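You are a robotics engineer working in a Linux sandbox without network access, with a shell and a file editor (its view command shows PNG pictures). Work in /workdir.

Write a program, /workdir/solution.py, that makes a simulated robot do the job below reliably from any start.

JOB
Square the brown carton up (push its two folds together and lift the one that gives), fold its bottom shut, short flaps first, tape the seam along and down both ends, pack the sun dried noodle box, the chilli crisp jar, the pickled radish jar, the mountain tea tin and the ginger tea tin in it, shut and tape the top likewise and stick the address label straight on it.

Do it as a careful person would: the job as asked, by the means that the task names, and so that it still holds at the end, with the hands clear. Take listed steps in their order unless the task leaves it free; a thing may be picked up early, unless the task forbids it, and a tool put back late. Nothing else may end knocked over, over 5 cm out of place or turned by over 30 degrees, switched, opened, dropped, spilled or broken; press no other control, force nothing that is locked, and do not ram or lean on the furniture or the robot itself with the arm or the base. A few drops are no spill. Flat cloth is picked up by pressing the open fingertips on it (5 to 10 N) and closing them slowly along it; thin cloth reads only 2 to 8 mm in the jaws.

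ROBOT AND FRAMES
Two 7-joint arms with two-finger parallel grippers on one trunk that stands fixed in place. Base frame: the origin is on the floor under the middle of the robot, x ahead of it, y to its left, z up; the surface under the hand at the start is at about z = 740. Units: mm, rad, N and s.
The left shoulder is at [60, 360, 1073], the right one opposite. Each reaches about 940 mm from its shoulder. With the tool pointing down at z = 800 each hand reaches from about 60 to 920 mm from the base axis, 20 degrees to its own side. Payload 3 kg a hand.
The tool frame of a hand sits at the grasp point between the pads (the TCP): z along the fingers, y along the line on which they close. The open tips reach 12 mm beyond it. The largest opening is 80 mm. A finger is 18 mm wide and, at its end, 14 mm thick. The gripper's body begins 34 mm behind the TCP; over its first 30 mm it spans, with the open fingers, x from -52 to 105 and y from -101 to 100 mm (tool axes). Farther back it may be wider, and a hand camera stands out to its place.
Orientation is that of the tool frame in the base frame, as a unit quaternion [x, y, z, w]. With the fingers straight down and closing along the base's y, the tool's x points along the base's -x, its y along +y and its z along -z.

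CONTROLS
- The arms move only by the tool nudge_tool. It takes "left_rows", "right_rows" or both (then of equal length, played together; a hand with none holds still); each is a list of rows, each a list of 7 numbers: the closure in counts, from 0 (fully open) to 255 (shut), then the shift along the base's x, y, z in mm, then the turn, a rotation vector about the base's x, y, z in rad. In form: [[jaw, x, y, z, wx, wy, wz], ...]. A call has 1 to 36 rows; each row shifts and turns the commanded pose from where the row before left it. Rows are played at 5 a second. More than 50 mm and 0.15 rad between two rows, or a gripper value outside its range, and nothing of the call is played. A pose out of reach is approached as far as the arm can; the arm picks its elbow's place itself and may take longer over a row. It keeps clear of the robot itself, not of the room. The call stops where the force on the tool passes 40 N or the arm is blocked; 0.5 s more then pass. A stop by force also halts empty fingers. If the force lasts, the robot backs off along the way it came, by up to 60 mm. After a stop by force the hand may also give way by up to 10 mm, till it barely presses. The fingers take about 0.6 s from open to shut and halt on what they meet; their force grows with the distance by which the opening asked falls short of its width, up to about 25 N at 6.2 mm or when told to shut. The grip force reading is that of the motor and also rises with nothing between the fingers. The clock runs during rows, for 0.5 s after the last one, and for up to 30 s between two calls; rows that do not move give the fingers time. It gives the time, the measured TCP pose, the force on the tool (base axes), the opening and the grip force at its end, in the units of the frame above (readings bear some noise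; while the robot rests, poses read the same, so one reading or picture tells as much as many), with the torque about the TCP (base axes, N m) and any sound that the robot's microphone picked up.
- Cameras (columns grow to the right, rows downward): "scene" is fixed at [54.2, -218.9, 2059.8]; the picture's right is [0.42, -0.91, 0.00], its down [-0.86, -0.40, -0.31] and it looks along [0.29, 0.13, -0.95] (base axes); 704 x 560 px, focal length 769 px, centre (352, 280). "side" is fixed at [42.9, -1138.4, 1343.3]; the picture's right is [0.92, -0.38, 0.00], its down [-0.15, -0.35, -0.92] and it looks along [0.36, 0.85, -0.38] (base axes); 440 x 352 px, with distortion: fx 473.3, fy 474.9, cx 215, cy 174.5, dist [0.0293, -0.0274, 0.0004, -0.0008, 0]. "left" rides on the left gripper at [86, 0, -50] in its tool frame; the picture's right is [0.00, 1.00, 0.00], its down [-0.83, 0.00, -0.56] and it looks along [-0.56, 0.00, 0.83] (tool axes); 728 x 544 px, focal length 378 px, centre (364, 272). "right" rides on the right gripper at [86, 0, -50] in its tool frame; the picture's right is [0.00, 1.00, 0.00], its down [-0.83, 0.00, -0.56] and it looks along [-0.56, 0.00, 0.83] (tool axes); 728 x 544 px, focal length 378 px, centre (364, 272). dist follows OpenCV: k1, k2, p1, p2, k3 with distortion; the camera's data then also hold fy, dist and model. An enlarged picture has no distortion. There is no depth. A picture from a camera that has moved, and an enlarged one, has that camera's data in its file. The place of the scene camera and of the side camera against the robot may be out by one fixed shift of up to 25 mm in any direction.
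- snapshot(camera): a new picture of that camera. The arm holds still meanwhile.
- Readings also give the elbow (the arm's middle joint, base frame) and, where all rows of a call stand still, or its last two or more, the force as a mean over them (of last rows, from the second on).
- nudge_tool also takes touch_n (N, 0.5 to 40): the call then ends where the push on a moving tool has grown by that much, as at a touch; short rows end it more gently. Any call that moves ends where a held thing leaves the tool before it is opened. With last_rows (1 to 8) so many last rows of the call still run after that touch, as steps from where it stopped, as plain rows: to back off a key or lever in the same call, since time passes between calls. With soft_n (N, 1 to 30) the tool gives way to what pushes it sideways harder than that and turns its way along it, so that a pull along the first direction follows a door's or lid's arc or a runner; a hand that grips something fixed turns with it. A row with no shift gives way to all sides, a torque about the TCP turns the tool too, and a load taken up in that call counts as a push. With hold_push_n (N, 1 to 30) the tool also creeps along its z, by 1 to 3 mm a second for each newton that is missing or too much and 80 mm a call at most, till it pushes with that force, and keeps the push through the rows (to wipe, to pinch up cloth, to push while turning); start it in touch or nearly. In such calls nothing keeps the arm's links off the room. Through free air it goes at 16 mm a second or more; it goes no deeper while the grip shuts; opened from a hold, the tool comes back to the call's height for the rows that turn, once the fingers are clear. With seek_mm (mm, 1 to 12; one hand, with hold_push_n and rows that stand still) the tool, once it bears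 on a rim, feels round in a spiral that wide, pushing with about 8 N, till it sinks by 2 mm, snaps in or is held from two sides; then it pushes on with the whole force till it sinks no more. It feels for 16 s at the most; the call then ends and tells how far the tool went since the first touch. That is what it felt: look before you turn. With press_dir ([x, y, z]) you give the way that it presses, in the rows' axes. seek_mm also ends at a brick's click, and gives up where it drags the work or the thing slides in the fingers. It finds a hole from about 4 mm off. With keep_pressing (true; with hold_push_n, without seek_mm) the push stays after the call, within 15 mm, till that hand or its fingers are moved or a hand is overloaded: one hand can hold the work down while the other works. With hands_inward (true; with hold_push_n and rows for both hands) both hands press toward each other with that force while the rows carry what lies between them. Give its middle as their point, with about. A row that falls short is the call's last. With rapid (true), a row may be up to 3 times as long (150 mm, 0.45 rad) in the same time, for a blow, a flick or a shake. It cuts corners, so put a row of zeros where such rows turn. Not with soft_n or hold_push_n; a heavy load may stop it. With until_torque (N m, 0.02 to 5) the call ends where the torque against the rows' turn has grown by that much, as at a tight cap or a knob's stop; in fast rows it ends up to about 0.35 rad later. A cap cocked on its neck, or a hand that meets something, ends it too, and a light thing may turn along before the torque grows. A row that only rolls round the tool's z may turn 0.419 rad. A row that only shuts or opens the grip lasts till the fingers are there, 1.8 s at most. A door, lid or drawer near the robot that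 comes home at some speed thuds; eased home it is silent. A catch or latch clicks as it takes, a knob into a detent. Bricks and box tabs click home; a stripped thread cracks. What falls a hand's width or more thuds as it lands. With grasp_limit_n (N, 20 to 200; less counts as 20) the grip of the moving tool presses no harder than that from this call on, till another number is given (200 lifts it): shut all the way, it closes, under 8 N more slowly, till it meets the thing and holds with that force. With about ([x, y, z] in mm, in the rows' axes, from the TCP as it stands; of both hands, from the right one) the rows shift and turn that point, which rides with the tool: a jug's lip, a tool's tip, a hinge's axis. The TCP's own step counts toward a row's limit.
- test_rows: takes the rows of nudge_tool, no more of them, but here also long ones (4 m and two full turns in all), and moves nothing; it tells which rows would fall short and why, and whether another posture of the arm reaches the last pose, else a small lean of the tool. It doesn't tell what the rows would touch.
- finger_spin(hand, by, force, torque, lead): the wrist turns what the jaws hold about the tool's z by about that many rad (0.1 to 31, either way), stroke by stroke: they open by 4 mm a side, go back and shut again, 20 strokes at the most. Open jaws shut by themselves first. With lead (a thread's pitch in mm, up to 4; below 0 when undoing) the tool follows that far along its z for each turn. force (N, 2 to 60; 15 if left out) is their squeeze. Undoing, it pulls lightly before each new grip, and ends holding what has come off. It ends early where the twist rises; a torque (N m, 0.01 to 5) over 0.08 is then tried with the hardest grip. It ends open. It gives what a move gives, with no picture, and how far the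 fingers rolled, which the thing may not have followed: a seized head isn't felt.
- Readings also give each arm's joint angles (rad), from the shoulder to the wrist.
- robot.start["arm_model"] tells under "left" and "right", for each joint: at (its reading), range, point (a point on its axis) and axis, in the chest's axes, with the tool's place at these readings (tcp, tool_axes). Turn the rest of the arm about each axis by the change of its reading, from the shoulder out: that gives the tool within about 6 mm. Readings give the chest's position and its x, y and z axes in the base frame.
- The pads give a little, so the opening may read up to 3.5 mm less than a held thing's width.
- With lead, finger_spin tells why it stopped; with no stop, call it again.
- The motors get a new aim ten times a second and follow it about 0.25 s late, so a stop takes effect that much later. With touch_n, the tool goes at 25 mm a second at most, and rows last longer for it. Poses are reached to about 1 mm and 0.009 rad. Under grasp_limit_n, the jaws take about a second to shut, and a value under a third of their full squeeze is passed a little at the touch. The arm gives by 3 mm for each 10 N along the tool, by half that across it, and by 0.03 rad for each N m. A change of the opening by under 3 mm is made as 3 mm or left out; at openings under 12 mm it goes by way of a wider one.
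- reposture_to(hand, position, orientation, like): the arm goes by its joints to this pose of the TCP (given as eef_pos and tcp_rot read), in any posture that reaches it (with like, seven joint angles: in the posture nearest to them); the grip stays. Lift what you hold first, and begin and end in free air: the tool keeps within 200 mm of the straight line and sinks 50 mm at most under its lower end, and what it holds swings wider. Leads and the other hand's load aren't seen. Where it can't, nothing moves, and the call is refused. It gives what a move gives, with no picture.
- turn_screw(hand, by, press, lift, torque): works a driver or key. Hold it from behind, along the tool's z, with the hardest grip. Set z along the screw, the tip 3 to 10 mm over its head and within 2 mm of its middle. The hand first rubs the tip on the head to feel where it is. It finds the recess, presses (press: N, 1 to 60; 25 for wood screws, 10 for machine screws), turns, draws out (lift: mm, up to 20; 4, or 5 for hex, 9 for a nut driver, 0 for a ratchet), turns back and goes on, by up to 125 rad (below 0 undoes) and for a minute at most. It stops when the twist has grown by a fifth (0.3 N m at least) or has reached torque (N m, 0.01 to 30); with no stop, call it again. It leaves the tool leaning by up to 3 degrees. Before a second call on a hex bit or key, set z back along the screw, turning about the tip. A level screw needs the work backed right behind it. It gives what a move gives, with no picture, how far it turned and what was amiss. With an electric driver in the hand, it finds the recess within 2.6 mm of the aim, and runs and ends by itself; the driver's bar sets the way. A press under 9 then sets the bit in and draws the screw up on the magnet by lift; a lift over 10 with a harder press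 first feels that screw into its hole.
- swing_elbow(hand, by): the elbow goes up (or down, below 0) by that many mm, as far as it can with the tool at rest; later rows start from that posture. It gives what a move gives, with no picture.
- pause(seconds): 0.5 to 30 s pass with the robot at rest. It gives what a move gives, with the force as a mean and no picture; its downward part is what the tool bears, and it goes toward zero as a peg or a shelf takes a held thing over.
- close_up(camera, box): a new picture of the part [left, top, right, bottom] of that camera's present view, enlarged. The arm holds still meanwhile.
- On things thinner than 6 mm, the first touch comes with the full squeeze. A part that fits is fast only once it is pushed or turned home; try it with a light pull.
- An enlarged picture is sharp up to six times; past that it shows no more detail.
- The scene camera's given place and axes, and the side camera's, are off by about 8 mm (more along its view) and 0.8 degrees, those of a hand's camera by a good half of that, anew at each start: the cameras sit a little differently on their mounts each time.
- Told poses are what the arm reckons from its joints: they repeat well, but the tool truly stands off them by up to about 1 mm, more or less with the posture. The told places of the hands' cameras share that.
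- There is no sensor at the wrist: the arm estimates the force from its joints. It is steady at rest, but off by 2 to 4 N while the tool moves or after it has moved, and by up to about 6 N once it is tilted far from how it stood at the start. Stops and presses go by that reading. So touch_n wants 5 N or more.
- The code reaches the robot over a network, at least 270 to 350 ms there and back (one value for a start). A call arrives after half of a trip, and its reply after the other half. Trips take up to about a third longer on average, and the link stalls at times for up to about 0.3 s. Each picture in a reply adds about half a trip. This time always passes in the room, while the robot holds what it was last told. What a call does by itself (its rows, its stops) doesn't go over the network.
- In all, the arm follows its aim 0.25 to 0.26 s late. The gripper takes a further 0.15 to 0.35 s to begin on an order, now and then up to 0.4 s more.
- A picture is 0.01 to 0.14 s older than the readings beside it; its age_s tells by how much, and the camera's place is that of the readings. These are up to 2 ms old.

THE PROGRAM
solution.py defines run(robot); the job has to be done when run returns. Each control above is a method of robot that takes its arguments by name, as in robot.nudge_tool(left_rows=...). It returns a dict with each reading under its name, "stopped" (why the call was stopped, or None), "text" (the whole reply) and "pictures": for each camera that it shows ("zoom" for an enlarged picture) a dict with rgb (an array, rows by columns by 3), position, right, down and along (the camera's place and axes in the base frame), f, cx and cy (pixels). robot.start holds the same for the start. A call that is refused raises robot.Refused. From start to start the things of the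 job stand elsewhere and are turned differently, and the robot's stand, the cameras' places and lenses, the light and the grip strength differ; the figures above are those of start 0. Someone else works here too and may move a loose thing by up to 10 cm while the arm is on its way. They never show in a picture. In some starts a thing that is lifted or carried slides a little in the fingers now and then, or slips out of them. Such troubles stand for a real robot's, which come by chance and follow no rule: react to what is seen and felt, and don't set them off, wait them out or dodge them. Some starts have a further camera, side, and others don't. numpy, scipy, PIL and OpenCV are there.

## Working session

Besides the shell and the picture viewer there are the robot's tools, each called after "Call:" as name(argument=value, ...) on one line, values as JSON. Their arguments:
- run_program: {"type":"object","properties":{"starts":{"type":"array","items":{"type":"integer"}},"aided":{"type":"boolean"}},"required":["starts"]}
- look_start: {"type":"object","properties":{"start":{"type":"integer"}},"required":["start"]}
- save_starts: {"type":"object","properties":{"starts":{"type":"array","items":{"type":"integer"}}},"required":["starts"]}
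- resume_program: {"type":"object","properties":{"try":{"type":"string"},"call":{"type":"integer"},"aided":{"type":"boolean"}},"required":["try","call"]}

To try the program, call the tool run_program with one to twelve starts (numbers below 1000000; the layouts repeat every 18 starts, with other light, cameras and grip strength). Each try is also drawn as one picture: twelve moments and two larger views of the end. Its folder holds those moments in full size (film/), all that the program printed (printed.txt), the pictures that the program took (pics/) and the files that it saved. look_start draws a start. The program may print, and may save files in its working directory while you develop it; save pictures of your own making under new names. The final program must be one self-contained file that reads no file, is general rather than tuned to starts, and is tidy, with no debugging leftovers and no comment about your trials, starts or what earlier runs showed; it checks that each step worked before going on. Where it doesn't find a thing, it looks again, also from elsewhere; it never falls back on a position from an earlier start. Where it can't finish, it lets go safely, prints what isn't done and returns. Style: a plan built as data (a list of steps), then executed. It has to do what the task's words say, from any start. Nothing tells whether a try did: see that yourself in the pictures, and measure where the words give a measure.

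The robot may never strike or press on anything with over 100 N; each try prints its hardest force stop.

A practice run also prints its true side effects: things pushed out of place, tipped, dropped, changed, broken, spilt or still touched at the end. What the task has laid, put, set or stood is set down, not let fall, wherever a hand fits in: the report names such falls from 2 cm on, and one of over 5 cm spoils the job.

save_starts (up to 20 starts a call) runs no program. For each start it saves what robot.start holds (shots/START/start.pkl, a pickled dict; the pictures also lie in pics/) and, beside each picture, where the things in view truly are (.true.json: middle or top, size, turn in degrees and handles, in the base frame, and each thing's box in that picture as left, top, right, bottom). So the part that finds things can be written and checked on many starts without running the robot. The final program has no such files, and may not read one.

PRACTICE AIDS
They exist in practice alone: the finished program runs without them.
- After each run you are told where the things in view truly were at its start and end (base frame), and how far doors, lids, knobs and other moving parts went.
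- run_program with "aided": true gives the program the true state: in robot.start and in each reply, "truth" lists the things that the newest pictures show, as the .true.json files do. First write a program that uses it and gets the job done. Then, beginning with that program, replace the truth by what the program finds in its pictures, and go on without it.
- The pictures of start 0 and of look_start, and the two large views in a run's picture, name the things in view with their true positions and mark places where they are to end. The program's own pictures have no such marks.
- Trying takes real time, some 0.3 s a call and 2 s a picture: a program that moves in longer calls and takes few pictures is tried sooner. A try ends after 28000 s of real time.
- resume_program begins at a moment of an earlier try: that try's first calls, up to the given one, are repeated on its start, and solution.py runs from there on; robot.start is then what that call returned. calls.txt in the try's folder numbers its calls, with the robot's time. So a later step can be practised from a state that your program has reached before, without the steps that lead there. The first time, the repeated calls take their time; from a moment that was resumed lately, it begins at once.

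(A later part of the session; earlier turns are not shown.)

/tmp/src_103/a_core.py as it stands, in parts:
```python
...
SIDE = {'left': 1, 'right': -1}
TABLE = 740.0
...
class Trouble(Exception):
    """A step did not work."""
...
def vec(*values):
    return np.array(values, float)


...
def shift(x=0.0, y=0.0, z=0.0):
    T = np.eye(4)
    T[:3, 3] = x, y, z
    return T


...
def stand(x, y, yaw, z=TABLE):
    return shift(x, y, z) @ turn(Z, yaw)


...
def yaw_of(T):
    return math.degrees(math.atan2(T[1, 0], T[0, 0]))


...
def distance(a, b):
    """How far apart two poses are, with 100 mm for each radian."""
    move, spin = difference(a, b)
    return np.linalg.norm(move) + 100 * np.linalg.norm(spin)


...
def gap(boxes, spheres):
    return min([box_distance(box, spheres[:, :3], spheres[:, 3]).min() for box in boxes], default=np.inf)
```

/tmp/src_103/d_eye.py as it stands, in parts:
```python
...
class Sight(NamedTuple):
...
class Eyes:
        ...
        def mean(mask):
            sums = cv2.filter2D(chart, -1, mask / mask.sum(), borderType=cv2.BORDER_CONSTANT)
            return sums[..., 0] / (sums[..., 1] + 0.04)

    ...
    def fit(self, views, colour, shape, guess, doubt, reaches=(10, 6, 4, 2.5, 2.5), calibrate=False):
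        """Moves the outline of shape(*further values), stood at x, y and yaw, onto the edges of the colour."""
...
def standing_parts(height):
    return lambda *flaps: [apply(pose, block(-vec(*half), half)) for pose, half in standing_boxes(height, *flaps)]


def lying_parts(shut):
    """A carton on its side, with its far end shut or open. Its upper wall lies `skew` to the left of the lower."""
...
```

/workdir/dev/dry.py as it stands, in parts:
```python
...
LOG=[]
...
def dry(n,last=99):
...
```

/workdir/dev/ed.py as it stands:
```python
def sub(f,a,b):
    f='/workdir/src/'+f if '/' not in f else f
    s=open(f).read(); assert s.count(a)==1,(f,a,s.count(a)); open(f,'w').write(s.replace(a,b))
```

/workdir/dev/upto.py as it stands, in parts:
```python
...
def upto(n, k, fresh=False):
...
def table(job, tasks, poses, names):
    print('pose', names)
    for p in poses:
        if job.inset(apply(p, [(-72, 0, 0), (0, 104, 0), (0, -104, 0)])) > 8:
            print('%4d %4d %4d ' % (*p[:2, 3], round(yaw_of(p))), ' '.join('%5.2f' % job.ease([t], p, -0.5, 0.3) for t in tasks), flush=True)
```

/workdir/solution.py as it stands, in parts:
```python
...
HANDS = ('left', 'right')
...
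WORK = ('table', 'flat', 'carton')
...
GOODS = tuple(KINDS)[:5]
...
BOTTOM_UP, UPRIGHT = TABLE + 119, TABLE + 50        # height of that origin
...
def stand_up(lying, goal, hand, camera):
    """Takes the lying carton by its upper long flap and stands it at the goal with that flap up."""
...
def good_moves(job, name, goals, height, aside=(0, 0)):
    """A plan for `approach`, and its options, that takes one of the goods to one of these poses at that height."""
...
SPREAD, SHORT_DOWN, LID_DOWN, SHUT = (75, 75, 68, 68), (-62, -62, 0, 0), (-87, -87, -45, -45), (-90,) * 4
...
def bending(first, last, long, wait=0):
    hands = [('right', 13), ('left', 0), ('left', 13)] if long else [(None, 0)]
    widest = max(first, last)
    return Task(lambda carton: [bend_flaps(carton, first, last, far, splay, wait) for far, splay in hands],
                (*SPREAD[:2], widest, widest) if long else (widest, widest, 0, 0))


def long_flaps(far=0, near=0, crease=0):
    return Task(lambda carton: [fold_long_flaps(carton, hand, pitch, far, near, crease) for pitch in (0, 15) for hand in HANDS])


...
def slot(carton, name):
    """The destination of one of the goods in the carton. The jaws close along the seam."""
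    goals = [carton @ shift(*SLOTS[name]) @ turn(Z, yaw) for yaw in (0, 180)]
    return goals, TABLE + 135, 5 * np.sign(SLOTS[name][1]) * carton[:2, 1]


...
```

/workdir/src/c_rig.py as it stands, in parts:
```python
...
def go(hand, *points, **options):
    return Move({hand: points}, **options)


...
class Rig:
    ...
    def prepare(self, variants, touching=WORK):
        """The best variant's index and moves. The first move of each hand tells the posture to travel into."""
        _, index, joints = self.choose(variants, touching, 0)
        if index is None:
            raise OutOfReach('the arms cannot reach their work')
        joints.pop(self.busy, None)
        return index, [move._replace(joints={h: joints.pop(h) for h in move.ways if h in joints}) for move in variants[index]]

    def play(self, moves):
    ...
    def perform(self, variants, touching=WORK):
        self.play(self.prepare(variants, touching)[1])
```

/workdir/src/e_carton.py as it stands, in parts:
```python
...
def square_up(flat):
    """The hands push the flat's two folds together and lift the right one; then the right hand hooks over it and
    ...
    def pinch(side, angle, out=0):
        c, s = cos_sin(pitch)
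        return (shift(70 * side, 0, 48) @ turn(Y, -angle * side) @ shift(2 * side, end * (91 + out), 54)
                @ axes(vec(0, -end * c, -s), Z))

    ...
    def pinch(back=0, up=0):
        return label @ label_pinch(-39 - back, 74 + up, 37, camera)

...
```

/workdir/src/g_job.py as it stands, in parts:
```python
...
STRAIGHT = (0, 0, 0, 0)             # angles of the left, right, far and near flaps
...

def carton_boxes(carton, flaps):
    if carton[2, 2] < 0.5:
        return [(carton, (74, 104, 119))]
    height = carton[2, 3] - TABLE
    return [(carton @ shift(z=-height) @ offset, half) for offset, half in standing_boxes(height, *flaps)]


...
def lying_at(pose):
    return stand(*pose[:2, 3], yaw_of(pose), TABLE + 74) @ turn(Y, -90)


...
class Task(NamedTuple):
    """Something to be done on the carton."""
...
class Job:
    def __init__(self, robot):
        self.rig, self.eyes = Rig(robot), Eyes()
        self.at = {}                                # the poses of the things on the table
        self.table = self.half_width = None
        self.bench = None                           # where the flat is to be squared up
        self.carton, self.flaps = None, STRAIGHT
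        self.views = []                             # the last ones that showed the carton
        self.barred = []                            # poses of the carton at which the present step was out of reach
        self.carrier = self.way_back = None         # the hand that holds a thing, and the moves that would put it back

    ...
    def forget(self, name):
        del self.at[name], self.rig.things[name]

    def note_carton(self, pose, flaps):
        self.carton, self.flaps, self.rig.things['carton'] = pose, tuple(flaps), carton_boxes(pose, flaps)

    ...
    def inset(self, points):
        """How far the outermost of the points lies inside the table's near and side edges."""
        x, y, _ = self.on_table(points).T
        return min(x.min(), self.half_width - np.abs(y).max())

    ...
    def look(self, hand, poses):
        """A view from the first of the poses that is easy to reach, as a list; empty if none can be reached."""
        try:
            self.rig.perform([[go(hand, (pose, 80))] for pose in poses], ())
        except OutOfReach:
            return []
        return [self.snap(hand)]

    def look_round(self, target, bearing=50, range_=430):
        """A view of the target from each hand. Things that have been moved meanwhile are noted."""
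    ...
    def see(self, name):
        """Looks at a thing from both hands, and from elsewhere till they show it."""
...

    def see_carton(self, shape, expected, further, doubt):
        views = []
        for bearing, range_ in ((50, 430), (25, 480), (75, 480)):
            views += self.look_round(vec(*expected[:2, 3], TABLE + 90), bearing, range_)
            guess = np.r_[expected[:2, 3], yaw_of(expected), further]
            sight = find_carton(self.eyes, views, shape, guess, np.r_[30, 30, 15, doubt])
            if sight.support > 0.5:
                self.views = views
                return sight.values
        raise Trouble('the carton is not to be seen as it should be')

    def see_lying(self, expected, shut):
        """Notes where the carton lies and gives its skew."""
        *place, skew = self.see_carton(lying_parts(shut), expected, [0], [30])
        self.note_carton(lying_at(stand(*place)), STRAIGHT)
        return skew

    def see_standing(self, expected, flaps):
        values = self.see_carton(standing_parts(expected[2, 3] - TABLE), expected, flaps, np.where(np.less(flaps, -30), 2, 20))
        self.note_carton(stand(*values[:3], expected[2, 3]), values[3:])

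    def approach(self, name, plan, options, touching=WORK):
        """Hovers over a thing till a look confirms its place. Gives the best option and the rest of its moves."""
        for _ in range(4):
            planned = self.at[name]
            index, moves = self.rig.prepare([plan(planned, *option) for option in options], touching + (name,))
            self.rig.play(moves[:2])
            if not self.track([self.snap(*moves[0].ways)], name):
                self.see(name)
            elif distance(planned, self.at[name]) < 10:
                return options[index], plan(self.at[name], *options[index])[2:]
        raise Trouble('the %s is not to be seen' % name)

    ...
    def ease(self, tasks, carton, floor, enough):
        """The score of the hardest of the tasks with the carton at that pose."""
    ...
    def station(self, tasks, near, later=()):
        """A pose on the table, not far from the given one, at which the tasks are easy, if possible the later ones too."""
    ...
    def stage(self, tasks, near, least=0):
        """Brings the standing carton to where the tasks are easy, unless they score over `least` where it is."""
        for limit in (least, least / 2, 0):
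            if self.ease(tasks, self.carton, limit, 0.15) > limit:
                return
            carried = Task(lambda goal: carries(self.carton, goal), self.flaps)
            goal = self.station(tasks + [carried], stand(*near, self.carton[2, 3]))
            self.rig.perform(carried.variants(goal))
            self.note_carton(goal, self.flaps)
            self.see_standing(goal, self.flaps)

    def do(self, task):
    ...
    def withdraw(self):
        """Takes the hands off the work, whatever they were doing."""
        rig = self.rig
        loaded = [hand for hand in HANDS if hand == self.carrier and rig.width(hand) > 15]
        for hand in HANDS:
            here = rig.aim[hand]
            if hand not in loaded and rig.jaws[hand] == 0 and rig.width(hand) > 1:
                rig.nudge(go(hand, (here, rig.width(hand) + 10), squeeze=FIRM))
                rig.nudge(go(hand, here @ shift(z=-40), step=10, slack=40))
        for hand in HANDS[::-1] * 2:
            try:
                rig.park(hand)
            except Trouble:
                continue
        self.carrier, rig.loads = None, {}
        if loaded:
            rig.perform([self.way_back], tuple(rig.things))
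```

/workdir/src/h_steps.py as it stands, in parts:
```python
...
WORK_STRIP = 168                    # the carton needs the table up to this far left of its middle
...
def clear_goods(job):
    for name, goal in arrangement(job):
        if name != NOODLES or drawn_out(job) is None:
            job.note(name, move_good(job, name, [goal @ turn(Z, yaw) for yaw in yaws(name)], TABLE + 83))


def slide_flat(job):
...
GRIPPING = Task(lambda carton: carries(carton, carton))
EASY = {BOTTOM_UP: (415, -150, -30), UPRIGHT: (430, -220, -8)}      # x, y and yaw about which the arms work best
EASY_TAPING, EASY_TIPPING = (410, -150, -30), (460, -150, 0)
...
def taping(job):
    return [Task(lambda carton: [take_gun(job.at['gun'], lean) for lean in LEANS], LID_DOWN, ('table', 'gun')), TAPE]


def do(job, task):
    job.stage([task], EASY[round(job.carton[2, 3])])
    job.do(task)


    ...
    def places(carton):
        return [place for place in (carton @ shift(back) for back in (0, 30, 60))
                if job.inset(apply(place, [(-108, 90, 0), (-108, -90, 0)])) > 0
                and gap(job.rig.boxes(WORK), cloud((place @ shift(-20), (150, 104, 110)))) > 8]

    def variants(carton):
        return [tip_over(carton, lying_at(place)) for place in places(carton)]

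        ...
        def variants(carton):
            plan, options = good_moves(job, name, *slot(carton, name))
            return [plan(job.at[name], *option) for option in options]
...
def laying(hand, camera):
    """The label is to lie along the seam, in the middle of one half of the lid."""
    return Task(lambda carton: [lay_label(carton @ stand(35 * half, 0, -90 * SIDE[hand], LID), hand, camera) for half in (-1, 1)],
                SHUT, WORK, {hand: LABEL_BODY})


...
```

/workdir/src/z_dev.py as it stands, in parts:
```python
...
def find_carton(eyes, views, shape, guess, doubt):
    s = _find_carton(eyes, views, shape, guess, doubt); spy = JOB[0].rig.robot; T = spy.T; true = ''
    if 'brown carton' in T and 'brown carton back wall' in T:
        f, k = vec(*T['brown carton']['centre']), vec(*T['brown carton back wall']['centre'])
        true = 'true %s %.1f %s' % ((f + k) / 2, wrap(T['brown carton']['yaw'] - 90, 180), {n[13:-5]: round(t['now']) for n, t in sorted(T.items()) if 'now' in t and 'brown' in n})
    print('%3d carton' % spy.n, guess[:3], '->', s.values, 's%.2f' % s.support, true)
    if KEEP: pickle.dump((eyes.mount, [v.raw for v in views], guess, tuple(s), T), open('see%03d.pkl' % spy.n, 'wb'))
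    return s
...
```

```bash
cd /workdir && cat src/h_steps.py; cat dev/dry.py dev/upto.py dev/st.py; cat /tmp/d.sh
```

```text
# ---------------------------------------------------------------- steps: looking over the table and making room

def survey(job):
    """Finds everything, and how the cameras sit on their mounts."""
    rig, eyes = job.rig, job.eyes
    rig.things['unseen'] = [(shift(1300, 0, 700), (680, 3000, 305))]
    views = [view for hand in HANDS for view in job.look(hand, [shift(340, 200 * SIDE[hand], 1170) @ DOWN])]
    flat = find(eyes, views, 'flat')
    for hand in HANDS[::-1]:
        for bearing in (0, 90, -90, 180):
            views += job.look(hand, [look_pose(flat.pose[:3, 3], flat.values[2] + bearing + aside, elevation, 430)
                                     for elevation in (62, 72) for aside in (0, 25, -25)])
    flat = eyes.fit(views, BROWN, lambda: KINDS['flat'].parts, flat.values, (20, 20, 10), (14, 8, 5, 3, 2.5), True)
    table = find_table(eyes, views, flat.pose)
    job.table, job.half_width = table.pose, table.values[3]
    sights = {'flat': flat, 'leaflet': find_leaflet(eyes, views, job.table)}
    for name in ('flat', 'leaflet', 'gun', 'label') + GOODS:
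        sight = sights.get(name) or job.seek(views, name, job.table @ shift(200), (300, job.half_width + 60))
        if sight.support < 0.2:
            raise Trouble('the %s is not to be seen' % name)
        job.note(name, sight.pose)
    jars = sorted((job.at[name] for name in GOODS[1:3]), key=lambda jar: -eyes.chart(views, RED, 50, jar, (30, 30), 3)[1][..., 0].mean())
    for name, jar in zip(GOODS[1:3], jars):
        job.note(name, jar)
    del rig.things['unseen']


WORK_STRIP = 168                    # the carton needs the table up to this far left of its middle
NOODLES = GOODS[0]


def grip_width(name):
    return 2 * KINDS[name].size[1]


def grip(name, yaw=0, offset=0):
    """The tool's pose in the frame of one of the goods. It is held by its top, since the hand does not fit into the carton."""
    return shift(z=42 if name == NOODLES else 58) @ turn(Z, yaw) @ shift(offset) @ DOWN


def yaws(name):
    return sorted(range(-180, 180, max(30, KINDS[name].period)), key=abs)


def grips(name):
    return [(yaw, offset) for offset in ((0, 11, -11) if 'tin' in name else (0,)) for yaw in yaws(name)]


def grip_room(name, poses, boxes):
    """For each pose of one of the goods, the room between the boxes and the hand in its best grip."""
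    hand = np.vstack([fingers(grip_width(name) + 13), HAND_BODY[:9:4]])
    centres = apply(np.reshape(poses, (-1, 1, 4, 4)) @ [grip(name, *way) for way in grips(name) if way[0] >= 0], hand[:, :3])
    return np.min([box_distance(box, centres, hand[:, 3]).min(-1) for box in boxes], axis=0).max(1)


def drawn_out(job):
    """Where the noodle box has to be for the hand to fit between it and the leaflet; None if it is there."""
    leaflet, box = job.at['leaflet'], job.at[NOODLES]
    missing = apply(np.linalg.inv(leaflet), box[:3, 3])[0] + 87
    return shift(*-leaflet[:3, 0] * missing) @ box if missing > 9 else None


def choose_bench(job):
    """Picks the place for squaring up: the flat's own, or a better one near it."""
    flat, noodles = job.at['flat'], drawn_out(job)
    fixed = job.rig.boxes(WORK + GOODS) + ([] if noodles is None else bodies(NOODLES, noodles))
    places = [job.table @ stand(x, y, yaw, 0) for x in range(80, 200, 15) for y in range(-20, 90, 15) for yaw in (0, -10)]
    best = -0.1, None
    for place in sorted([flat] + places, key=lambda place: distance(place, flat)):
        cost = 0 if place is flat else 0.03 + 0.001 * distance(place, flat)
        floor = max(0, best[0] + cost)
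        if floor < 0.2 and gap(fixed, filling(bodies('flat', place))) > 5:
            score = min(0.2, job.rig.rate(square_up(place), WORK + GOODS, floor)[0])
            best = (score - cost, place) if score > floor else best
    if best[1] is None:
        raise OutOfReach('there is no place to square the carton up')
    job.bench = best[1]


def arrangement(job):
    """A few moves, as (name, goal), that put the goods out of the way and leave room for the hand at each."""
    path = [box for share in np.linspace(0, 1, 4) for box in bodies('flat', blend(job.at['flat'], job.bench, share))]
    needed = np.vstack([sweep(square_up(job.bench)), sweep(take_gun(job.at['gun'], 0)), filling(path)])
    needed, fixed = needed[needed[:, 2] - needed[:, 3] < TABLE + 80], job.rig.boxes(WORK + GOODS)
    strip = job.table @ shift(250), (250, WORK_STRIP, 120)

    def aside(name, pose):
        return gap([strip], filling(bodies(name, pose))) > 0 and gap(bodies(name, pose), needed) > 7

    def handy(name, pose):
        own = filling(bodies(name, pose))
        return (job.inset(own[:, :3]) > 8 and gap(fixed, own) > 12 and grip_room(name, pose, fixed + [strip])[0] > 4 and any(
            all(315 < np.linalg.norm((p[:3, 3] - arm.shoulder)[:2]) < 760 for p in (pose, job.at[name])) for arm in job.rig.arms.values()))

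    def spots(name, turns, sides):
        poses = [job.table @ stand(x, side * y, yaw, 0) for side in sides for x in range(33, 300, 10)
                 for y in range(196, 350, 10) for yaw in turns]
        return np.array([pose for pose in poses if aside(name, pose) and handy(name, pose)]).reshape(-1, 4, 4)

    def others(at, names):
        return [box for name in names for box in bodies(name, at[name])]

    def attempt(goal):
        at, moves, tightest = dict(job.at), [], 12
        for name in map(str, rng.permutation(small)):
            blocks = NOODLES not in stay and min(grip_room(NOODLES, goal, bodies(name, at[name]))[0],
                                                 gap(bodies(NOODLES, goal), filling(bodies(name, at[name])))) < 8
            if name not in stay or blocks or rng.random() < 0.1:
                near = others(at, set(job.goods) - {name})
                room = np.min([box_distance(box, small_spots[:, :3, 3] + 20 * Z, 25) for box in near + bodies(NOODLES, goal)], axis=0)
                k = np.argmax(np.minimum(room, rng.uniform(8, 30)) + rng.uniform(0, 3, len(room)))
                tightest = min(tightest, room[k], *grip_room(name, [at[name], small_spots[k]], near + fixed))
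                at[name] = small_spots[k]
                moves.append((name, at[name]))
        at[NOODLES] = goal
        moves += [(NOODLES, goal)] * (NOODLES not in stay)
        for k, name in enumerate(job.goods):
            tightest = min(tightest, *grip_room(name, at[name], others(at, job.goods[k + 1:]) + fixed + [strip]))
        return tightest, moves

    rng, small = np.random.default_rng(0), [name for name in job.goods if name != NOODLES]
    stay = [name for name in job.goods if aside(name, job.at[name])]
    small_spots = spots('ginger tin', [0], [1])
    long_spots = [job.at[NOODLES]] if NOODLES in stay else spots(NOODLES, (0, 90), (1, -1))
    attempts = [attempt(long_spots[k % len(long_spots)]) for k in range(800)] if len(small_spots) and len(long_spots) else []
    attempts = [(tightest - sum(2 + 0.002 * distance(job.at[name], goal) for name, goal in moves), moves)
                for tightest, moves in attempts if tightest > 3]
    if not attempts:
        raise OutOfReach('there is no room to put the goods aside')
    return max(attempts, key=lambda attempt: attempt[0])[1]


def good_moves(job, name, goals, height, aside=(0, 0)):
    """A plan for `approach`, and its options, that takes one of the goods to one of these poses at that height."""
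    def plan(pose, hand, way, goal):
        under = min(0, box_distance((job.at['label'], (50, 31, 999)), pose[:3, 3], 36))
        return transfer(hand, pose @ grip(name, *way), grip_width(name), 1.5 * under * job.at['label'][:2, 0],
                        height + grip(name)[2, 3], goal @ grip(name, 0, way[1]), aside)

    def fits(way):
        return gap(job.rig.things.get('carton', []), sweep(pick('left', job.at[name] @ grip(name, *way), 60))) > 4

    options = [(hand, way, goal) for way in filter(fits, grips(name)) for goal in goals for hand in HANDS]
    return plan, sorted(options, key=lambda o: distance(job.at[name] @ grip(name, *o[1]), o[2] @ grip(name)) + 30 * abs(o[1][1]))


def move_good(job, name, *destination):
    rig = job.rig
    (hand, way, goal), moves = job.approach(name, *good_moves(job, name, *destination))
    rig.play(moves[:3])
    job.carrier, job.way_back = hand, from_above(set_down(hand, rig.aim[hand], grip_width(name), TABLE + 150))
    try:
        rig.play(moves[3:])
    except Trouble:
        if rig.width(hand) < grip_width(name) - 7:
            job.note(name, stand(*rig.aim[hand][:2, 3], yaw_of(job.at[name])))
        raise
    job.carrier = None
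    return goal


def clear_goods(job):
    for name, goal in arrangement(job):
        if name != NOODLES or drawn_out(job) is None:
            job.note(name, move_good(job, name, [goal @ turn(Z, yaw) for yaw in yaws(name)], TABLE + 83))


def slide_flat(job):
    for _ in range(4):
        flat = job.see('flat')
        if distance(flat, job.bench) < 7:
            return
        pressed = [shift(z=24) @ turn(Z, yaw) @ DOWN for yaw in (0, 90, -90)]
        job.rig.perform([drag(hand, flat @ tool, job.bench @ tool, 70) for tool in pressed for hand in HANDS[::-1]], WORK + (NOODLES,))
        job.note('flat', job.bench)
    raise Trouble('the flat does not slide')


def draw_out_noodles(job):
    def plan(box, hand, yaw):
        tool = shift(z=52) @ turn(Z, yaw) @ DOWN
        return drag(hand, box @ tool, goal @ tool, 60)

    for _ in range(3):
        goal = drawn_out(job)
        if goal is None:
            return
        job.rig.play(job.approach(NOODLES, plan, [(hand, yaw) for hand in HANDS for yaw in (90, -90)])[1])
        job.note(NOODLES, goal)
        job.see(NOODLES)
    raise Trouble('the noodle box does not slide')


# ---------------------------------------------------------------- steps on the carton

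def square(job):
    flat = job.see('flat')
    job.rig.perform([square_up(flat)])
    job.forget('flat')
    job.note_carton(lying_at(flat), STRAIGHT)
    if abs(job.see_lying(flat, False)) > 20:
        raise Trouble('the walls are not square')


SPREAD, SHORT_DOWN, LID_DOWN, SHUT = (75, 75, 68, 68), (-62, -62, 0, 0), (-87, -87, -45, -45), (-90,) * 4
SHORT_FLAPS = [Task(lambda carton, side=side: [fold_short_flap(carton, hand, side) for hand in HANDS[::side]]) for side in (-1, 1)]
TAPE = Task(lambda carton: [from_above(hold_lid(carton) + lay_tape(carton, 122, 22))], LID_DOWN, WORK + ('gun',), {'right': GUN_BODY})
GRIPPING = Task(lambda carton: carries(carton, carton))
EASY = {BOTTOM_UP: (415, -150, -30), UPRIGHT: (430, -220, -8)}      # x, y and yaw about which the arms work best
EASY_TAPING, EASY_TIPPING = (410, -150, -30), (460, -150, 0)
LEANS = (0, 8, -8, 16)                              # of the hand that takes the gun


def bending(first, last, long, wait=0):
    hands = [('right', 13), ('left', 0), ('left', 13)] if long else [(None, 0)]
    widest = max(first, last)
    return Task(lambda carton: [bend_flaps(carton, first, last, far, splay, wait) for far, splay in hands],
                (*SPREAD[:2], widest, widest) if long else (widest, widest, 0, 0))


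def long_flaps(far=0, near=0, crease=0):
    return Task(lambda carton: [fold_long_flaps(carton, hand, pitch, far, near, crease) for pitch in (0, 15) for hand in HANDS])


def taping(job):
    return [Task(lambda carton: [take_gun(job.at['gun'], lean) for lean in LEANS], LID_DOWN, ('table', 'gun')), TAPE]


def do(job, task):
    job.stage([task], EASY[round(job.carton[2, 3])])
    job.do(task)


def stand_carton(job, height, tasks):
    standing = Task(lambda goal: [stand_up(job.carton, goal, hand, camera) for hand in HANDS for camera in (1, -1)])
    goal = job.station(tasks + [standing], stand(*EASY[height], height), taping(job) + [GRIPPING])
    job.rig.perform(standing.variants(goal))
    job.note_carton(goal, STRAIGHT)
    job.see_standing(goal, STRAIGHT)


def stand_bottom_up(job):
    stand_carton(job, BOTTOM_UP, [long_flaps()] + SHORT_FLAPS)


def fold_short_bottom_flaps(job):
    for task in SHORT_FLAPS:
        do(job, task)
    job.see_standing(job.carton, SHORT_DOWN)


def fold_long(job, crease):
    do(job, long_flaps(*job.flaps[2:], crease))
    job.see_standing(job.carton, LID_DOWN)


def tape(job):
    rig = job.rig
    job.stage(taping(job), EASY_TAPING, 0.12)
    (lean,), moves = job.approach('gun', take_gun, [(lean,) for lean in LEANS], ('table',))
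    rig.play(moves)
    rig.loads, job.carrier, job.way_back = TAPE.loads, 'right', put_gun(job.at['gun'], lean)
    if rig.robot.snapshot(camera='right')['pictures']['right']['rgb'][:200, 300:520].mean() > 45:
        raise Trouble('the handle of the gun does not lie on the camera')
    job.do(TAPE)
    rig.loads = {}
    rig.perform([job.way_back], TAPE.touching)
    job.carrier = None
    job.see_standing(job.carton, SHUT)


def tip(job):
    def places(carton):
        return [place for place in (carton @ shift(back) for back in (0, 30, 60))
                if job.inset(apply(place, [(-108, 90, 0), (-108, -90, 0)])) > 0
                and gap(job.rig.boxes(WORK), cloud((place @ shift(-20), (150, 104, 110)))) > 8]

    def variants(carton):
        return [tip_over(carton, lying_at(place)) for place in places(carton)]

    job.stage([Task(variants, job.flaps)], EASY_TIPPING, 0.08)
    index, moves = job.rig.prepare(variants(job.carton))
    job.rig.play(moves)
    place = places(job.carton)[index]
    job.note_carton(lying_at(place), STRAIGHT)
    job.see_lying(place, True)


SLOTS = dict(zip(GOODS, [(0, 0, -30), (32, -49, -42), (-32, -49, -42), (32, 49, -42), (-32, 49, -42)]))


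def slot(carton, name):
    """The destination of one of the goods in the carton. The jaws close along the seam."""
    goals = [carton @ shift(*SLOTS[name]) @ turn(Z, yaw) for yaw in (0, 180)]
    return goals, TABLE + 135, 5 * np.sign(SLOTS[name][1]) * carton[:2, 1]


def stand_upright(job):
    def packing(name):
        def variants(carton):
            plan, options = good_moves(job, name, *slot(carton, name))
            return [plan(job.at[name], *option) for option in options]
        return Task(variants, SPREAD, WORK + GOODS)

    stand_carton(job, UPRIGHT, [bending(0, 140, False), bending(0, 130, True), long_flaps(19, 19)._replace(touching=WORK + GOODS)]
                 + [packing(name) for name in job.goods])


def spread_flaps(job):
    do(job, bending(0, 140, False))
    do(job, bending(0, 130, True))
    job.see_standing(job.carton, SPREAD)


def packed(job, name):
    """Whether the last look at the carton showed this one of the goods in its place."""
    kind = KINDS[name]
    chart = job.eyes.chart(job.views, kind.mark or kind.colour, 2 * kind.size[2] + 6, job.carton @ shift(*SLOTS[name][:2], -50), (15, 12), 3)[1]
    print('   packed', name, round(chart[..., 0].mean(), 2))
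    return chart[..., 0].mean() > 0.3


def pack(job, name):
    if not packed(job, name):
        move_good(job, name, *slot(job.carton, name))
        job.see_standing(job.carton, job.flaps)
        if not packed(job, name):
            raise Trouble('it is not to be seen in the carton')
    job.forget(name)


def fold_short_top_flaps(job):
    do(job, bending(max(job.flaps[:2]), -103, False, 20))
    do(job, bending(max(job.flaps[2:]), 0, True, 20))
    job.see_standing(job.carton, SHORT_DOWN)


def laying(hand, camera):
    """The label is to lie along the seam, in the middle of one half of the lid."""
    return Task(lambda carton: [lay_label(carton @ stand(35 * half, 0, -90 * SIDE[hand], LID), hand, camera) for half in (-1, 1)],
                SHUT, WORK, {hand: LABEL_BODY})


def peel(job):
    rig = job.rig
    ways = [(hand, camera) for hand in HANDS for camera in (1, -1)]
    ways = [way for way in ways if rig.rate(peel_label(job.at['label'], *way), WORK + ('label',))[0] > 0]
    job.stage([Task(lambda carton: [moves for way in ways for moves in laying(*way).variants(carton)], SHUT)], EASY[UPRIGHT], 0.08)
    job.pinch, moves = job.approach('label', peel_label, [max(ways, key=lambda way: job.ease([laying(*way)], job.carton, 0, 0.3))])
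    rig.play(moves)


def see_label(job):
    """Its pose on the lid."""
    job.see_standing(job.carton, SHUT)
    sheet, lid = block((-50, -31, 102), (50, 31, 102.5)), job.carton @ stand(0, 0, -90 * SIDE[job.pinch[0]], -50)
    guess = job.eyes.spot(job.views, solid(WHITE), 102, [sheet], [sheet * 1.25], lid, (60, 60), range(-20, 21, 5))
    sight = job.eyes.fit(job.views, WHITE, lambda: [sheet], guess[:3], (20, 20, 10))
    print('   label', guess, sight, (np.linalg.inv(lid) @ sight.pose)[:2, 3], wrap(sight.values[2] - yaw_of(lid)))
    if sight.support < 0.4:
        raise Trouble('the label is not to be seen on the lid')
    return sight.pose @ shift(z=102)


def stick(job):
    task = laying(*job.pinch)
    job.rig.loads = task.loads
    job.do(task)
    job.rig.loads = {}


def press(job):
    label = see_label(job)
    job.rig.perform([press_label(label, hand, yaw) for hand in HANDS for yaw in (0, 180)])
    skew = abs(wrap(yaw_of(see_label(job)) - yaw_of(job.carton), 90))
    if skew > 6:
        print('the label is %.0f degrees askew' % skew)


def stand_clear(job):
    for hand in HANDS:
        job.rig.park(hand)


PLAN = [
    ('look over the table', survey),
    ('choose a place for squaring up', choose_bench),
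    ('put the goods aside', clear_goods),
    ('slide the flat into place', slide_flat),
    ('draw the noodle box away from the leaflet', draw_out_noodles),
    ('put the noodle box aside', clear_goods),
    ('square the carton up', square),
    ('stand it bottom up', stand_bottom_up),
    ('fold the short bottom flaps', fold_short_bottom_flaps),
    ('fold the long bottom flaps', fold_long, 10),
    ('tape the bottom', tape),
    ('tip the carton over', tip),
    ('stand it upright', stand_upright),
    ('spread the top flaps', spread_flaps),
    *[('pack the ' + name, pack, name) for name in GOODS],
    ('fold the short top flaps', fold_short_top_flaps),
    ('fold the long top flaps', fold_long, 60),
    ('tape the top', tape),
    ('peel the label off', peel),
    ('stick it on the lid', stick),
    ('press it down', press),
    ('take the hands away', stand_clear),
]
"""dry run of the plan with perfect execution"""
exec(open('/workdir/dev/layouts.py').read())
from multiprocessing import Pool
NAMES={'chilli':'chilli jar','radish':'radish jar','mountain':'mountain tin','ginger':'ginger tin','noodle':'noodle box','gun':'gun','label':'label','leaflet':'leaflet','flat':'flat'}
def world(n):
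    job=Job(Fake(n)); P=true_poses(n); P['gun']=P['gun']@shift(5.2)
    job.table,job.half_width=pickle.load(open(f'/tmp/table{n}.pkl','rb'))
    if abs(wrap(yaw_of(P['label'])-yaw_of(job.table)))>90: P['label']=P['label']@turn(Z,180)
    for k,v in P.items(): job.note(NAMES[k],v)
    return job
LOG=[]
def _prepare(self, variants, touching=WORK, f=Rig.prepare):
    sc,i,_=self.choose(variants,touching,-9); LOG.append('%.2f'%sc)
    if sc<0.04 and i is not None:
        global rig; rig=self; why(variants[i],touching); sys.stdout.flush()
    return f(self,variants,touching)
Rig.prepare=_prepare; Rig.play=lambda s,m:None
Job.snap=lambda s,h:None; Job.track=lambda s,v,n,l=0:True; Job.see=lambda s,n:s.at[n]
Job.see_carton=lambda s,shape,e,further,d:(LOG.append('@%d,%d,%d'%(*e[:2,3],round(yaw_of(e)))) if not LOG or s.carton is None or distance(e,s.carton)>1 or 1 else 0,np.r_[e[:2,3],yaw_of(e),further])[1]
Fake.snapshot=lambda s,camera:{'pictures':{camera:{'rgb':np.zeros((544,728,3))}}}
Rig.park=lambda s,h:None
def packed(job,name,seen=set()):
    was=(id(job),name) in seen; seen.add((id(job),name)); KEEPJ.append(job); return was
KEEPJ=[]
def see_label(job): return job.carton@stand(35,0,-90,LID)
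def _draw(job):
    g=drawn_out(job)
    if g is not None:
        LOG.append('%.2f'%job.rig.choose([drag(h,job.at[NOODLES]@t,g@t,60) for h in HANDS for t in [shift(z=52)@turn(Z,y)@DOWN for y in (90,-90)]],WORK+(NOODLES,))[0]); job.note(NOODLES,g)
def picture(n,job):
    im=base(n,False)
    for k,p in job.at.items():
        if 'jar' in k: cv2.circle(im,tuple(px(p[:3,3]).tolist()),10,(0,160,200),1)
        if 'tin' in k: rect(im,p,23.5,23.5,(0,140,0))
        if 'noodle' in k: rect(im,p,58,22,(255,0,0))
        if 'flat' in k: rect(im,p,118,169,(30,90,160))
    return im
def dry(n,last=99):
    job=world(n); out=[]; im=None; was=['']
    for k,(text,step,*args) in enumerate(PLAN[1:last],1):
        LOG.clear(); t0=time.time()
        try: (_draw if step is draw_out_noodles else step)(job,*args)
        except Trouble as e: out.append('%s FAIL %s %s'%(step.__name__,LOG,e)); break
        if step is choose_bench: LOG.append(str((np.linalg.inv(job.table)@job.bench)[:2,3].round().tolist()))
        if k==5: im=picture(n,job)
        L=[l for l in LOG if (l[0]=='@' and l!=was[0] and not was.__setitem__(0,l)) or l[0]=='[' or (l[0] not in '@[' and float(l)<0.16)]
        if L or time.time()-t0>30: out.append('%d%s %s%s'%(k,step.__name__[:7],' '.join(L),' (%.0fs)'%(time.time()-t0) if time.time()-t0>30 else ''))
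    return '%d: '%n+'|'.join(out), picture(n,job) if im is None else im
if __name__=='__main__':
    last=int(sys.argv[1]); ns=[int(a) for a in sys.argv[2:]] or range(18)
    with Pool(2) as p: R=p.starmap(dry,[(n,last) for n in ns],1)
    print('\n'.join(r[0] for r in R)); sheet([r[1] for r in R],'/workdir/pics/lay.png')
"""upto(n, k): the dry job of layout n before step k, cached"""
exec(open('/workdir/dev/st.py').read())
import os
def upto(n, k, fresh=False):
    global rig
    job = world(n); first = 1
    for j in range(k, 1, -1):
        f = f'/tmp/dry_{n}_{j}.pkl'
        if os.path.exists(f) and not fresh:
            own, job.rig.things = pickle.load(open(f, 'rb')); vars(job).update(own); first = j; break
    for j in range(first, k):
        text, step, *args = PLAN[j]; (_draw if step is draw_out_noodles else step)(job, *args)
        pickle.dump(({a: v for a, v in vars(job).items() if a not in ('rig', 'eyes', 'views', 'way_back')}, job.rig.things), open(f'/tmp/dry_{n}_{j+1}.pkl', 'wb'))
    rig = job.rig; return job
def table(job, tasks, poses, names):
    print('pose', names)
    for p in poses:
        if job.inset(apply(p, [(-72, 0, 0), (0, 104, 0), (0, -104, 0)])) > 8:
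            print('%4d %4d %4d ' % (*p[:2, 3], round(yaw_of(p))), ' '.join('%5.2f' % job.ease([t], p, -0.5, 0.3) for t in tasks), flush=True)
import sys; A=sys.argv[:]; sys.argv=['x']; __name__='x'
exec(open('/workdir/dev/dry.py').read())
def load(run,start,k):
    global rig
    job=Job(Fake(start%18)); own,mount,things,jaws,loads,n=pickle.load(open(f'/workdir/runs/{run}_start{start}/state{k:02d}.pkl','rb'))
    vars(job).update(own); job.eyes.mount,job.rig.things,job.rig.jaws,job.rig.loads=mount,things,jaws,loads; rig=job.rig
    return job
cd /workdir; OMP_NUM_THREADS=1 timeout 560 python3 dev/dry.py 99 "$@" 2>&1 | cut -c1-900
```

```bash
cd /workdir && cp -r src /tmp/src_108 && python3 - <<'EOF'
exec(open('/workdir/dev/ed.py').read())
sub('a_core.py', "math.atan2(T[1, 0], T[0, 0])", "math.atan2(-T[0, 1], T[1, 1])")
sub('g_job.py', """        self.views = []                             # the last ones that showed the carton
""", """        self.bound = []                             # the pose that it is being brought to, if any
        self.shut = False                           # whether its bottom is taped
        self.skew = 0                               # of its walls, when it was last seen lying
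        self.views = []                             # the last ones that showed it
        self.pinch = None                           # the hand that holds the label, and the side of its camera
""")
sub('g_job.py', """        try:
            self.rig.perform([[go(hand, (pose, 80))] for pose in poses], ())
""", """        if self.pinch and hand in self.pinch:
            return []
        try:
            self.rig.perform([[go(hand, (pose, 80))] for pose in poses], ())
""")
s = open('/workdir/src/g_job.py').read()
a, b = s.index("    def see_carton("), s.index("    def approach(")
s = s[:a] + '''    def fit_carton(self, views, pose, flaps):
        if is_standing(pose):
            shape, further, doubt = standing_parts(pose[2, 3] - TABLE), flaps, np.where(np.less(flaps, -30), 2, 20)
        else:
            shape, further, doubt = lying_parts(self.shut), [0], [30]
        return find_carton(self.eyes, views, shape, np.r_[pose[:2, 3], yaw_of(pose), further], np.r_[30, 30, 15, doubt])

    def see_carton(self, flaps, poses=None):
        """Notes how the carton stands or lies, which should be like one of the poses, and how its flaps lean."""
        views, poses = [], poses or [self.carton]
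        for bearing, range_ in ((50, 430), (25, 480), (75, 480)):
            views += self.look_round(vec(*np.mean(poses, axis=0)[:2, 3], TABLE + 90), bearing, range_)
            sight, pose = max(((self.fit_carton(views, pose, flaps), pose) for pose in poses), key=lambda fit: fit[0].support)
            if sight.support > 0.5:
                self.views, self.bound = views, []
                if is_standing(pose):
                    return self.note_carton(stand(*sight.values[:3], pose[2, 3]), sight.values[3:])
                self.skew = sight.values[3]
                return self.note_carton(lying_at(sight.pose), STRAIGHT)
        raise Trouble('the carton is not to be seen as it should be')

    def bring(self, moves, goal, flaps=STRAIGHT):
        """Plays moves that bring the carton to the goal, and looks where they left it."""
        self.bound = [goal]
        self.rig.play(moves)
        self.note_carton(goal, flaps)
        self.see_carton(flaps)

''' + s[b:]
open('/workdir/src/g_job.py', 'w').write(s)
sub('g_job.py', """def carton_boxes(carton, flaps):
    if carton[2, 2] < 0.5:""", """def is_standing(carton):
    return carton[2, 2] > 0.5


def carton_boxes(carton, flaps):
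    if not is_standing(carton):""")
sub('g_job.py', """            self.rig.perform(carried.variants(goal))
            self.note_carton(goal, self.flaps)
            self.see_standing(goal, self.flaps)
""", """            self.bring(self.rig.prepare(carried.variants(goal))[1], goal, self.flaps)
""")
sub('g_job.py', """        if loaded:
            rig.perform([self.way_back], tuple(rig.things))
""", """        if loaded:
            rig.perform([self.way_back], tuple(rig.things))

    def review(self):
        \"\"\"Looks what a failed step has done to the carton.\"\"\"
        if self.carton is not None:
            self.see_carton(self.flaps, [self.carton] + self.bound)
""")
sub('i_run.py', """    for _ in range(3):
        try:
            step(job, *arguments)
""", """    for failures in range(3):
        try:
            if failures:
                job.review()
            step(job, *arguments)
""")
sub('h_steps.py', """        if distance(flat, job.bench) < 7:
            return
""", """        if distance(flat, job.bench) < 7:
            job.bench = flat
            return
""")
sub('h_steps.py', "return (job.inset(own[:, :3]) > 8 and gap(fixed, own) > 12 and", "return (job.inset(own[:, :3]) > 8 and gap(fixed + [overhang], own) > 12 and")
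sub('h_steps.py', "    strip = job.table @ shift(250), (250, WORK_STRIP, 120)\n", "    strip, overhang = (job.table @ shift(250), (250, WORK_STRIP, 120)), (job.at['label'], (50, 31, 999))\n")
sub('h_steps.py', """    flat = job.see('flat')
    job.rig.perform([square_up(flat)])
    job.forget('flat')
    job.note_carton(lying_at(flat), STRAIGHT)
    if abs(job.see_lying(flat, False)) > 20:
        raise Trouble('the walls are not square')
""", """    if 'flat' in job.at:
        slide_flat(job)
        clear_goods(job)
        job.rig.perform([square_up(job.bench)])
        job.forget('flat')
        job.note_carton(lying_at(job.bench), STRAIGHT)
        job.see_carton(STRAIGHT)
    if abs(job.skew) > 20:
        raise Trouble('the walls are not square')
""")
sub('h_steps.py', """    goal = job.station(tasks + [standing], stand(*EASY[height], height), taping(job) + [GRIPPING])
    job.rig.perform(standing.variants(goal))
    job.note_carton(goal, STRAIGHT)
    job.see_standing(goal, STRAIGHT)
""", """    if not is_standing(job.carton):
        goal = job.station(tasks + [standing], stand(*EASY[height], height), taping(job) + [GRIPPING])
        job.bring(job.rig.prepare(standing.variants(goal))[1], goal)
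""")
sub('h_steps.py', """    job.stage([Task(variants, job.flaps)], EASY_TIPPING, 0.08)
    index, moves = job.rig.prepare(variants(job.carton))
    job.rig.play(moves)
    place = places(job.carton)[index]
    job.note_carton(lying_at(place), STRAIGHT)
    job.see_lying(place, True)
""", """    job.shut = True
    if is_standing(job.carton):
        job.stage([Task(variants, job.flaps)], EASY_TIPPING, 0.08)
        index, moves = job.rig.prepare(variants(job.carton))
        job.bring(moves, lying_at(places(job.carton)[index]))
""")
s = open('/workdir/src/h_steps.py').read()
s = s.replace("job.see_standing(job.carton, ", "job.see_carton(").replace("-90 * SIDE[job.pinch[0]], -50)", "90, -50)")
open('/workdir/src/h_steps.py', 'w').write(s)
sub('h_steps.py', """    job.pinch, moves = job.approach('label', peel_label, [max(ways, key=lambda way: job.ease([laying(*way)], job.carton, 0, 0.3))])
    rig.play(moves)
""", """    way, moves = job.approach('label', peel_label, [max(ways, key=lambda way: job.ease([laying(*way)], job.carton, 0, 0.3))])
    rig.play(moves)
    job.pinch = way
""")
sub('h_steps.py', """    job.do(task)
    job.rig.loads = {}
""", """    job.do(task)
    job.rig.loads, job.pinch = {}, None
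""")
s = open('/workdir/dev/dry.py').read()
a, b = s.index("Job.see_carton="), s.index("Fake.snapshot=")
s = s[:a] + """Job.look_round=lambda s,*a:[]
def _fit(s,views,e,flaps):
    LOG.append('@%d,%d,%d'%(*e[:2,3],round(yaw_of(e)))); return Sight(np.r_[e[:2,3],yaw_of(e),flaps if is_standing(e) else [0]],1)
Job.fit_carton=_fit
""" + s[b:]
open('/workdir/dev/dry.py', 'w').write(s)
EOF
grep -n "see_standing\|see_lying\|yaw_of" src/*.py | grep -v "^src/z_dev" | cut -c1-170; rm -f /tmp/dry_*.pkl; time bash /tmp/d.sh 3 13
```

```text
src/a_core.py:74:def yaw_of(T):
src/d_eye.py:118:            best.append((*points[k][:2], yaw_of(frame) + yaw, match[k]))
src/g_job.py:34:    return stand(*pose[:2, 3], yaw_of(pose), TABLE + 74) @ turn(Y, -90)
src/g_job.py:146:        return find_carton(self.eyes, views, shape, np.r_[pose[:2, 3], yaw_of(pose), further], np.r_[30, 30, 15, doubt])
src/h_steps.py:158:            job.note(name, stand(*rig.aim[hand][:2, 3], yaw_of(job.at[name])))
src/h_steps.py:364:    print('   label', guess, sight, (np.linalg.inv(lid) @ sight.pose)[:2, 3], wrap(sight.values[2] - yaw_of(lid)))
src/h_steps.py:380:    skew = abs(wrap(yaw_of(see_label(job)) - yaw_of(job.carton), 90))
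3: 1choose_ [155.0, 40.0]|6square 0.13 @465,-128,0|7stand_b @420,-160,-30|11tip @440,-160,7 @469,-156,7|12stand_u @440,-210,0
13: 1choose_ [185.0, 40.0]|6square @444,-127,0|7stand_b @400,-135,-22|11tip @440,-160,7|12stand_u @420,-210,-7|13spread_ 0.15|19fold_sh 0.14
real	1m33.314s
user	2m33.866s
sys	0m2.202s
```

```bash
cd /workdir && cat > /tmp/b17.py <<'EOF'
exec(open('/workdir/dev/upto.py').read())
job=upto(17,12)
print({k:v[:2,3].round().tolist() for k,v in job.at.items()}, job.carton[:2,3])
def packing(name):
    def variants(carton):
        plan, options = good_moves(job, name, *slot(carton, name))
        return [plan(job.at[name], *option) for option in options]
    return Task(variants, SPREAD, WORK + GOODS)
standing = Task(lambda goal: [stand_up(job.carton, goal, hand, camera) for hand in HANDS for camera in (1, -1)])
tasks=[bending(0, 140, False), bending(0, 130, True), long_flaps(19, 19)._replace(touching=WORK + GOODS)]+[packing(n) for n in job.goods]+[standing]
table(job,tasks,[stand(x,y,yaw,UPRIGHT) for x in (450,480,510) for y in (-260,-225,-190) for yaw in (-15,0)],'short long fold '+' '.join(job.goods)+' stand')
EOF
(OMP_NUM_THREADS=1 nohup python3 /tmp/b17.py > /tmp/b17.txt 2>&1 &) ; (OMP_NUM_THREADS=1 nohup python3 dev/dry.py 7 5 15 16 > /tmp/b5.txt 2>&1 &) ; python3 dev/mk.py - 99 && python3 -c "import ast;ast.parse(open('/workdir/solution.py').read())"
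```

```text
(no output)
```

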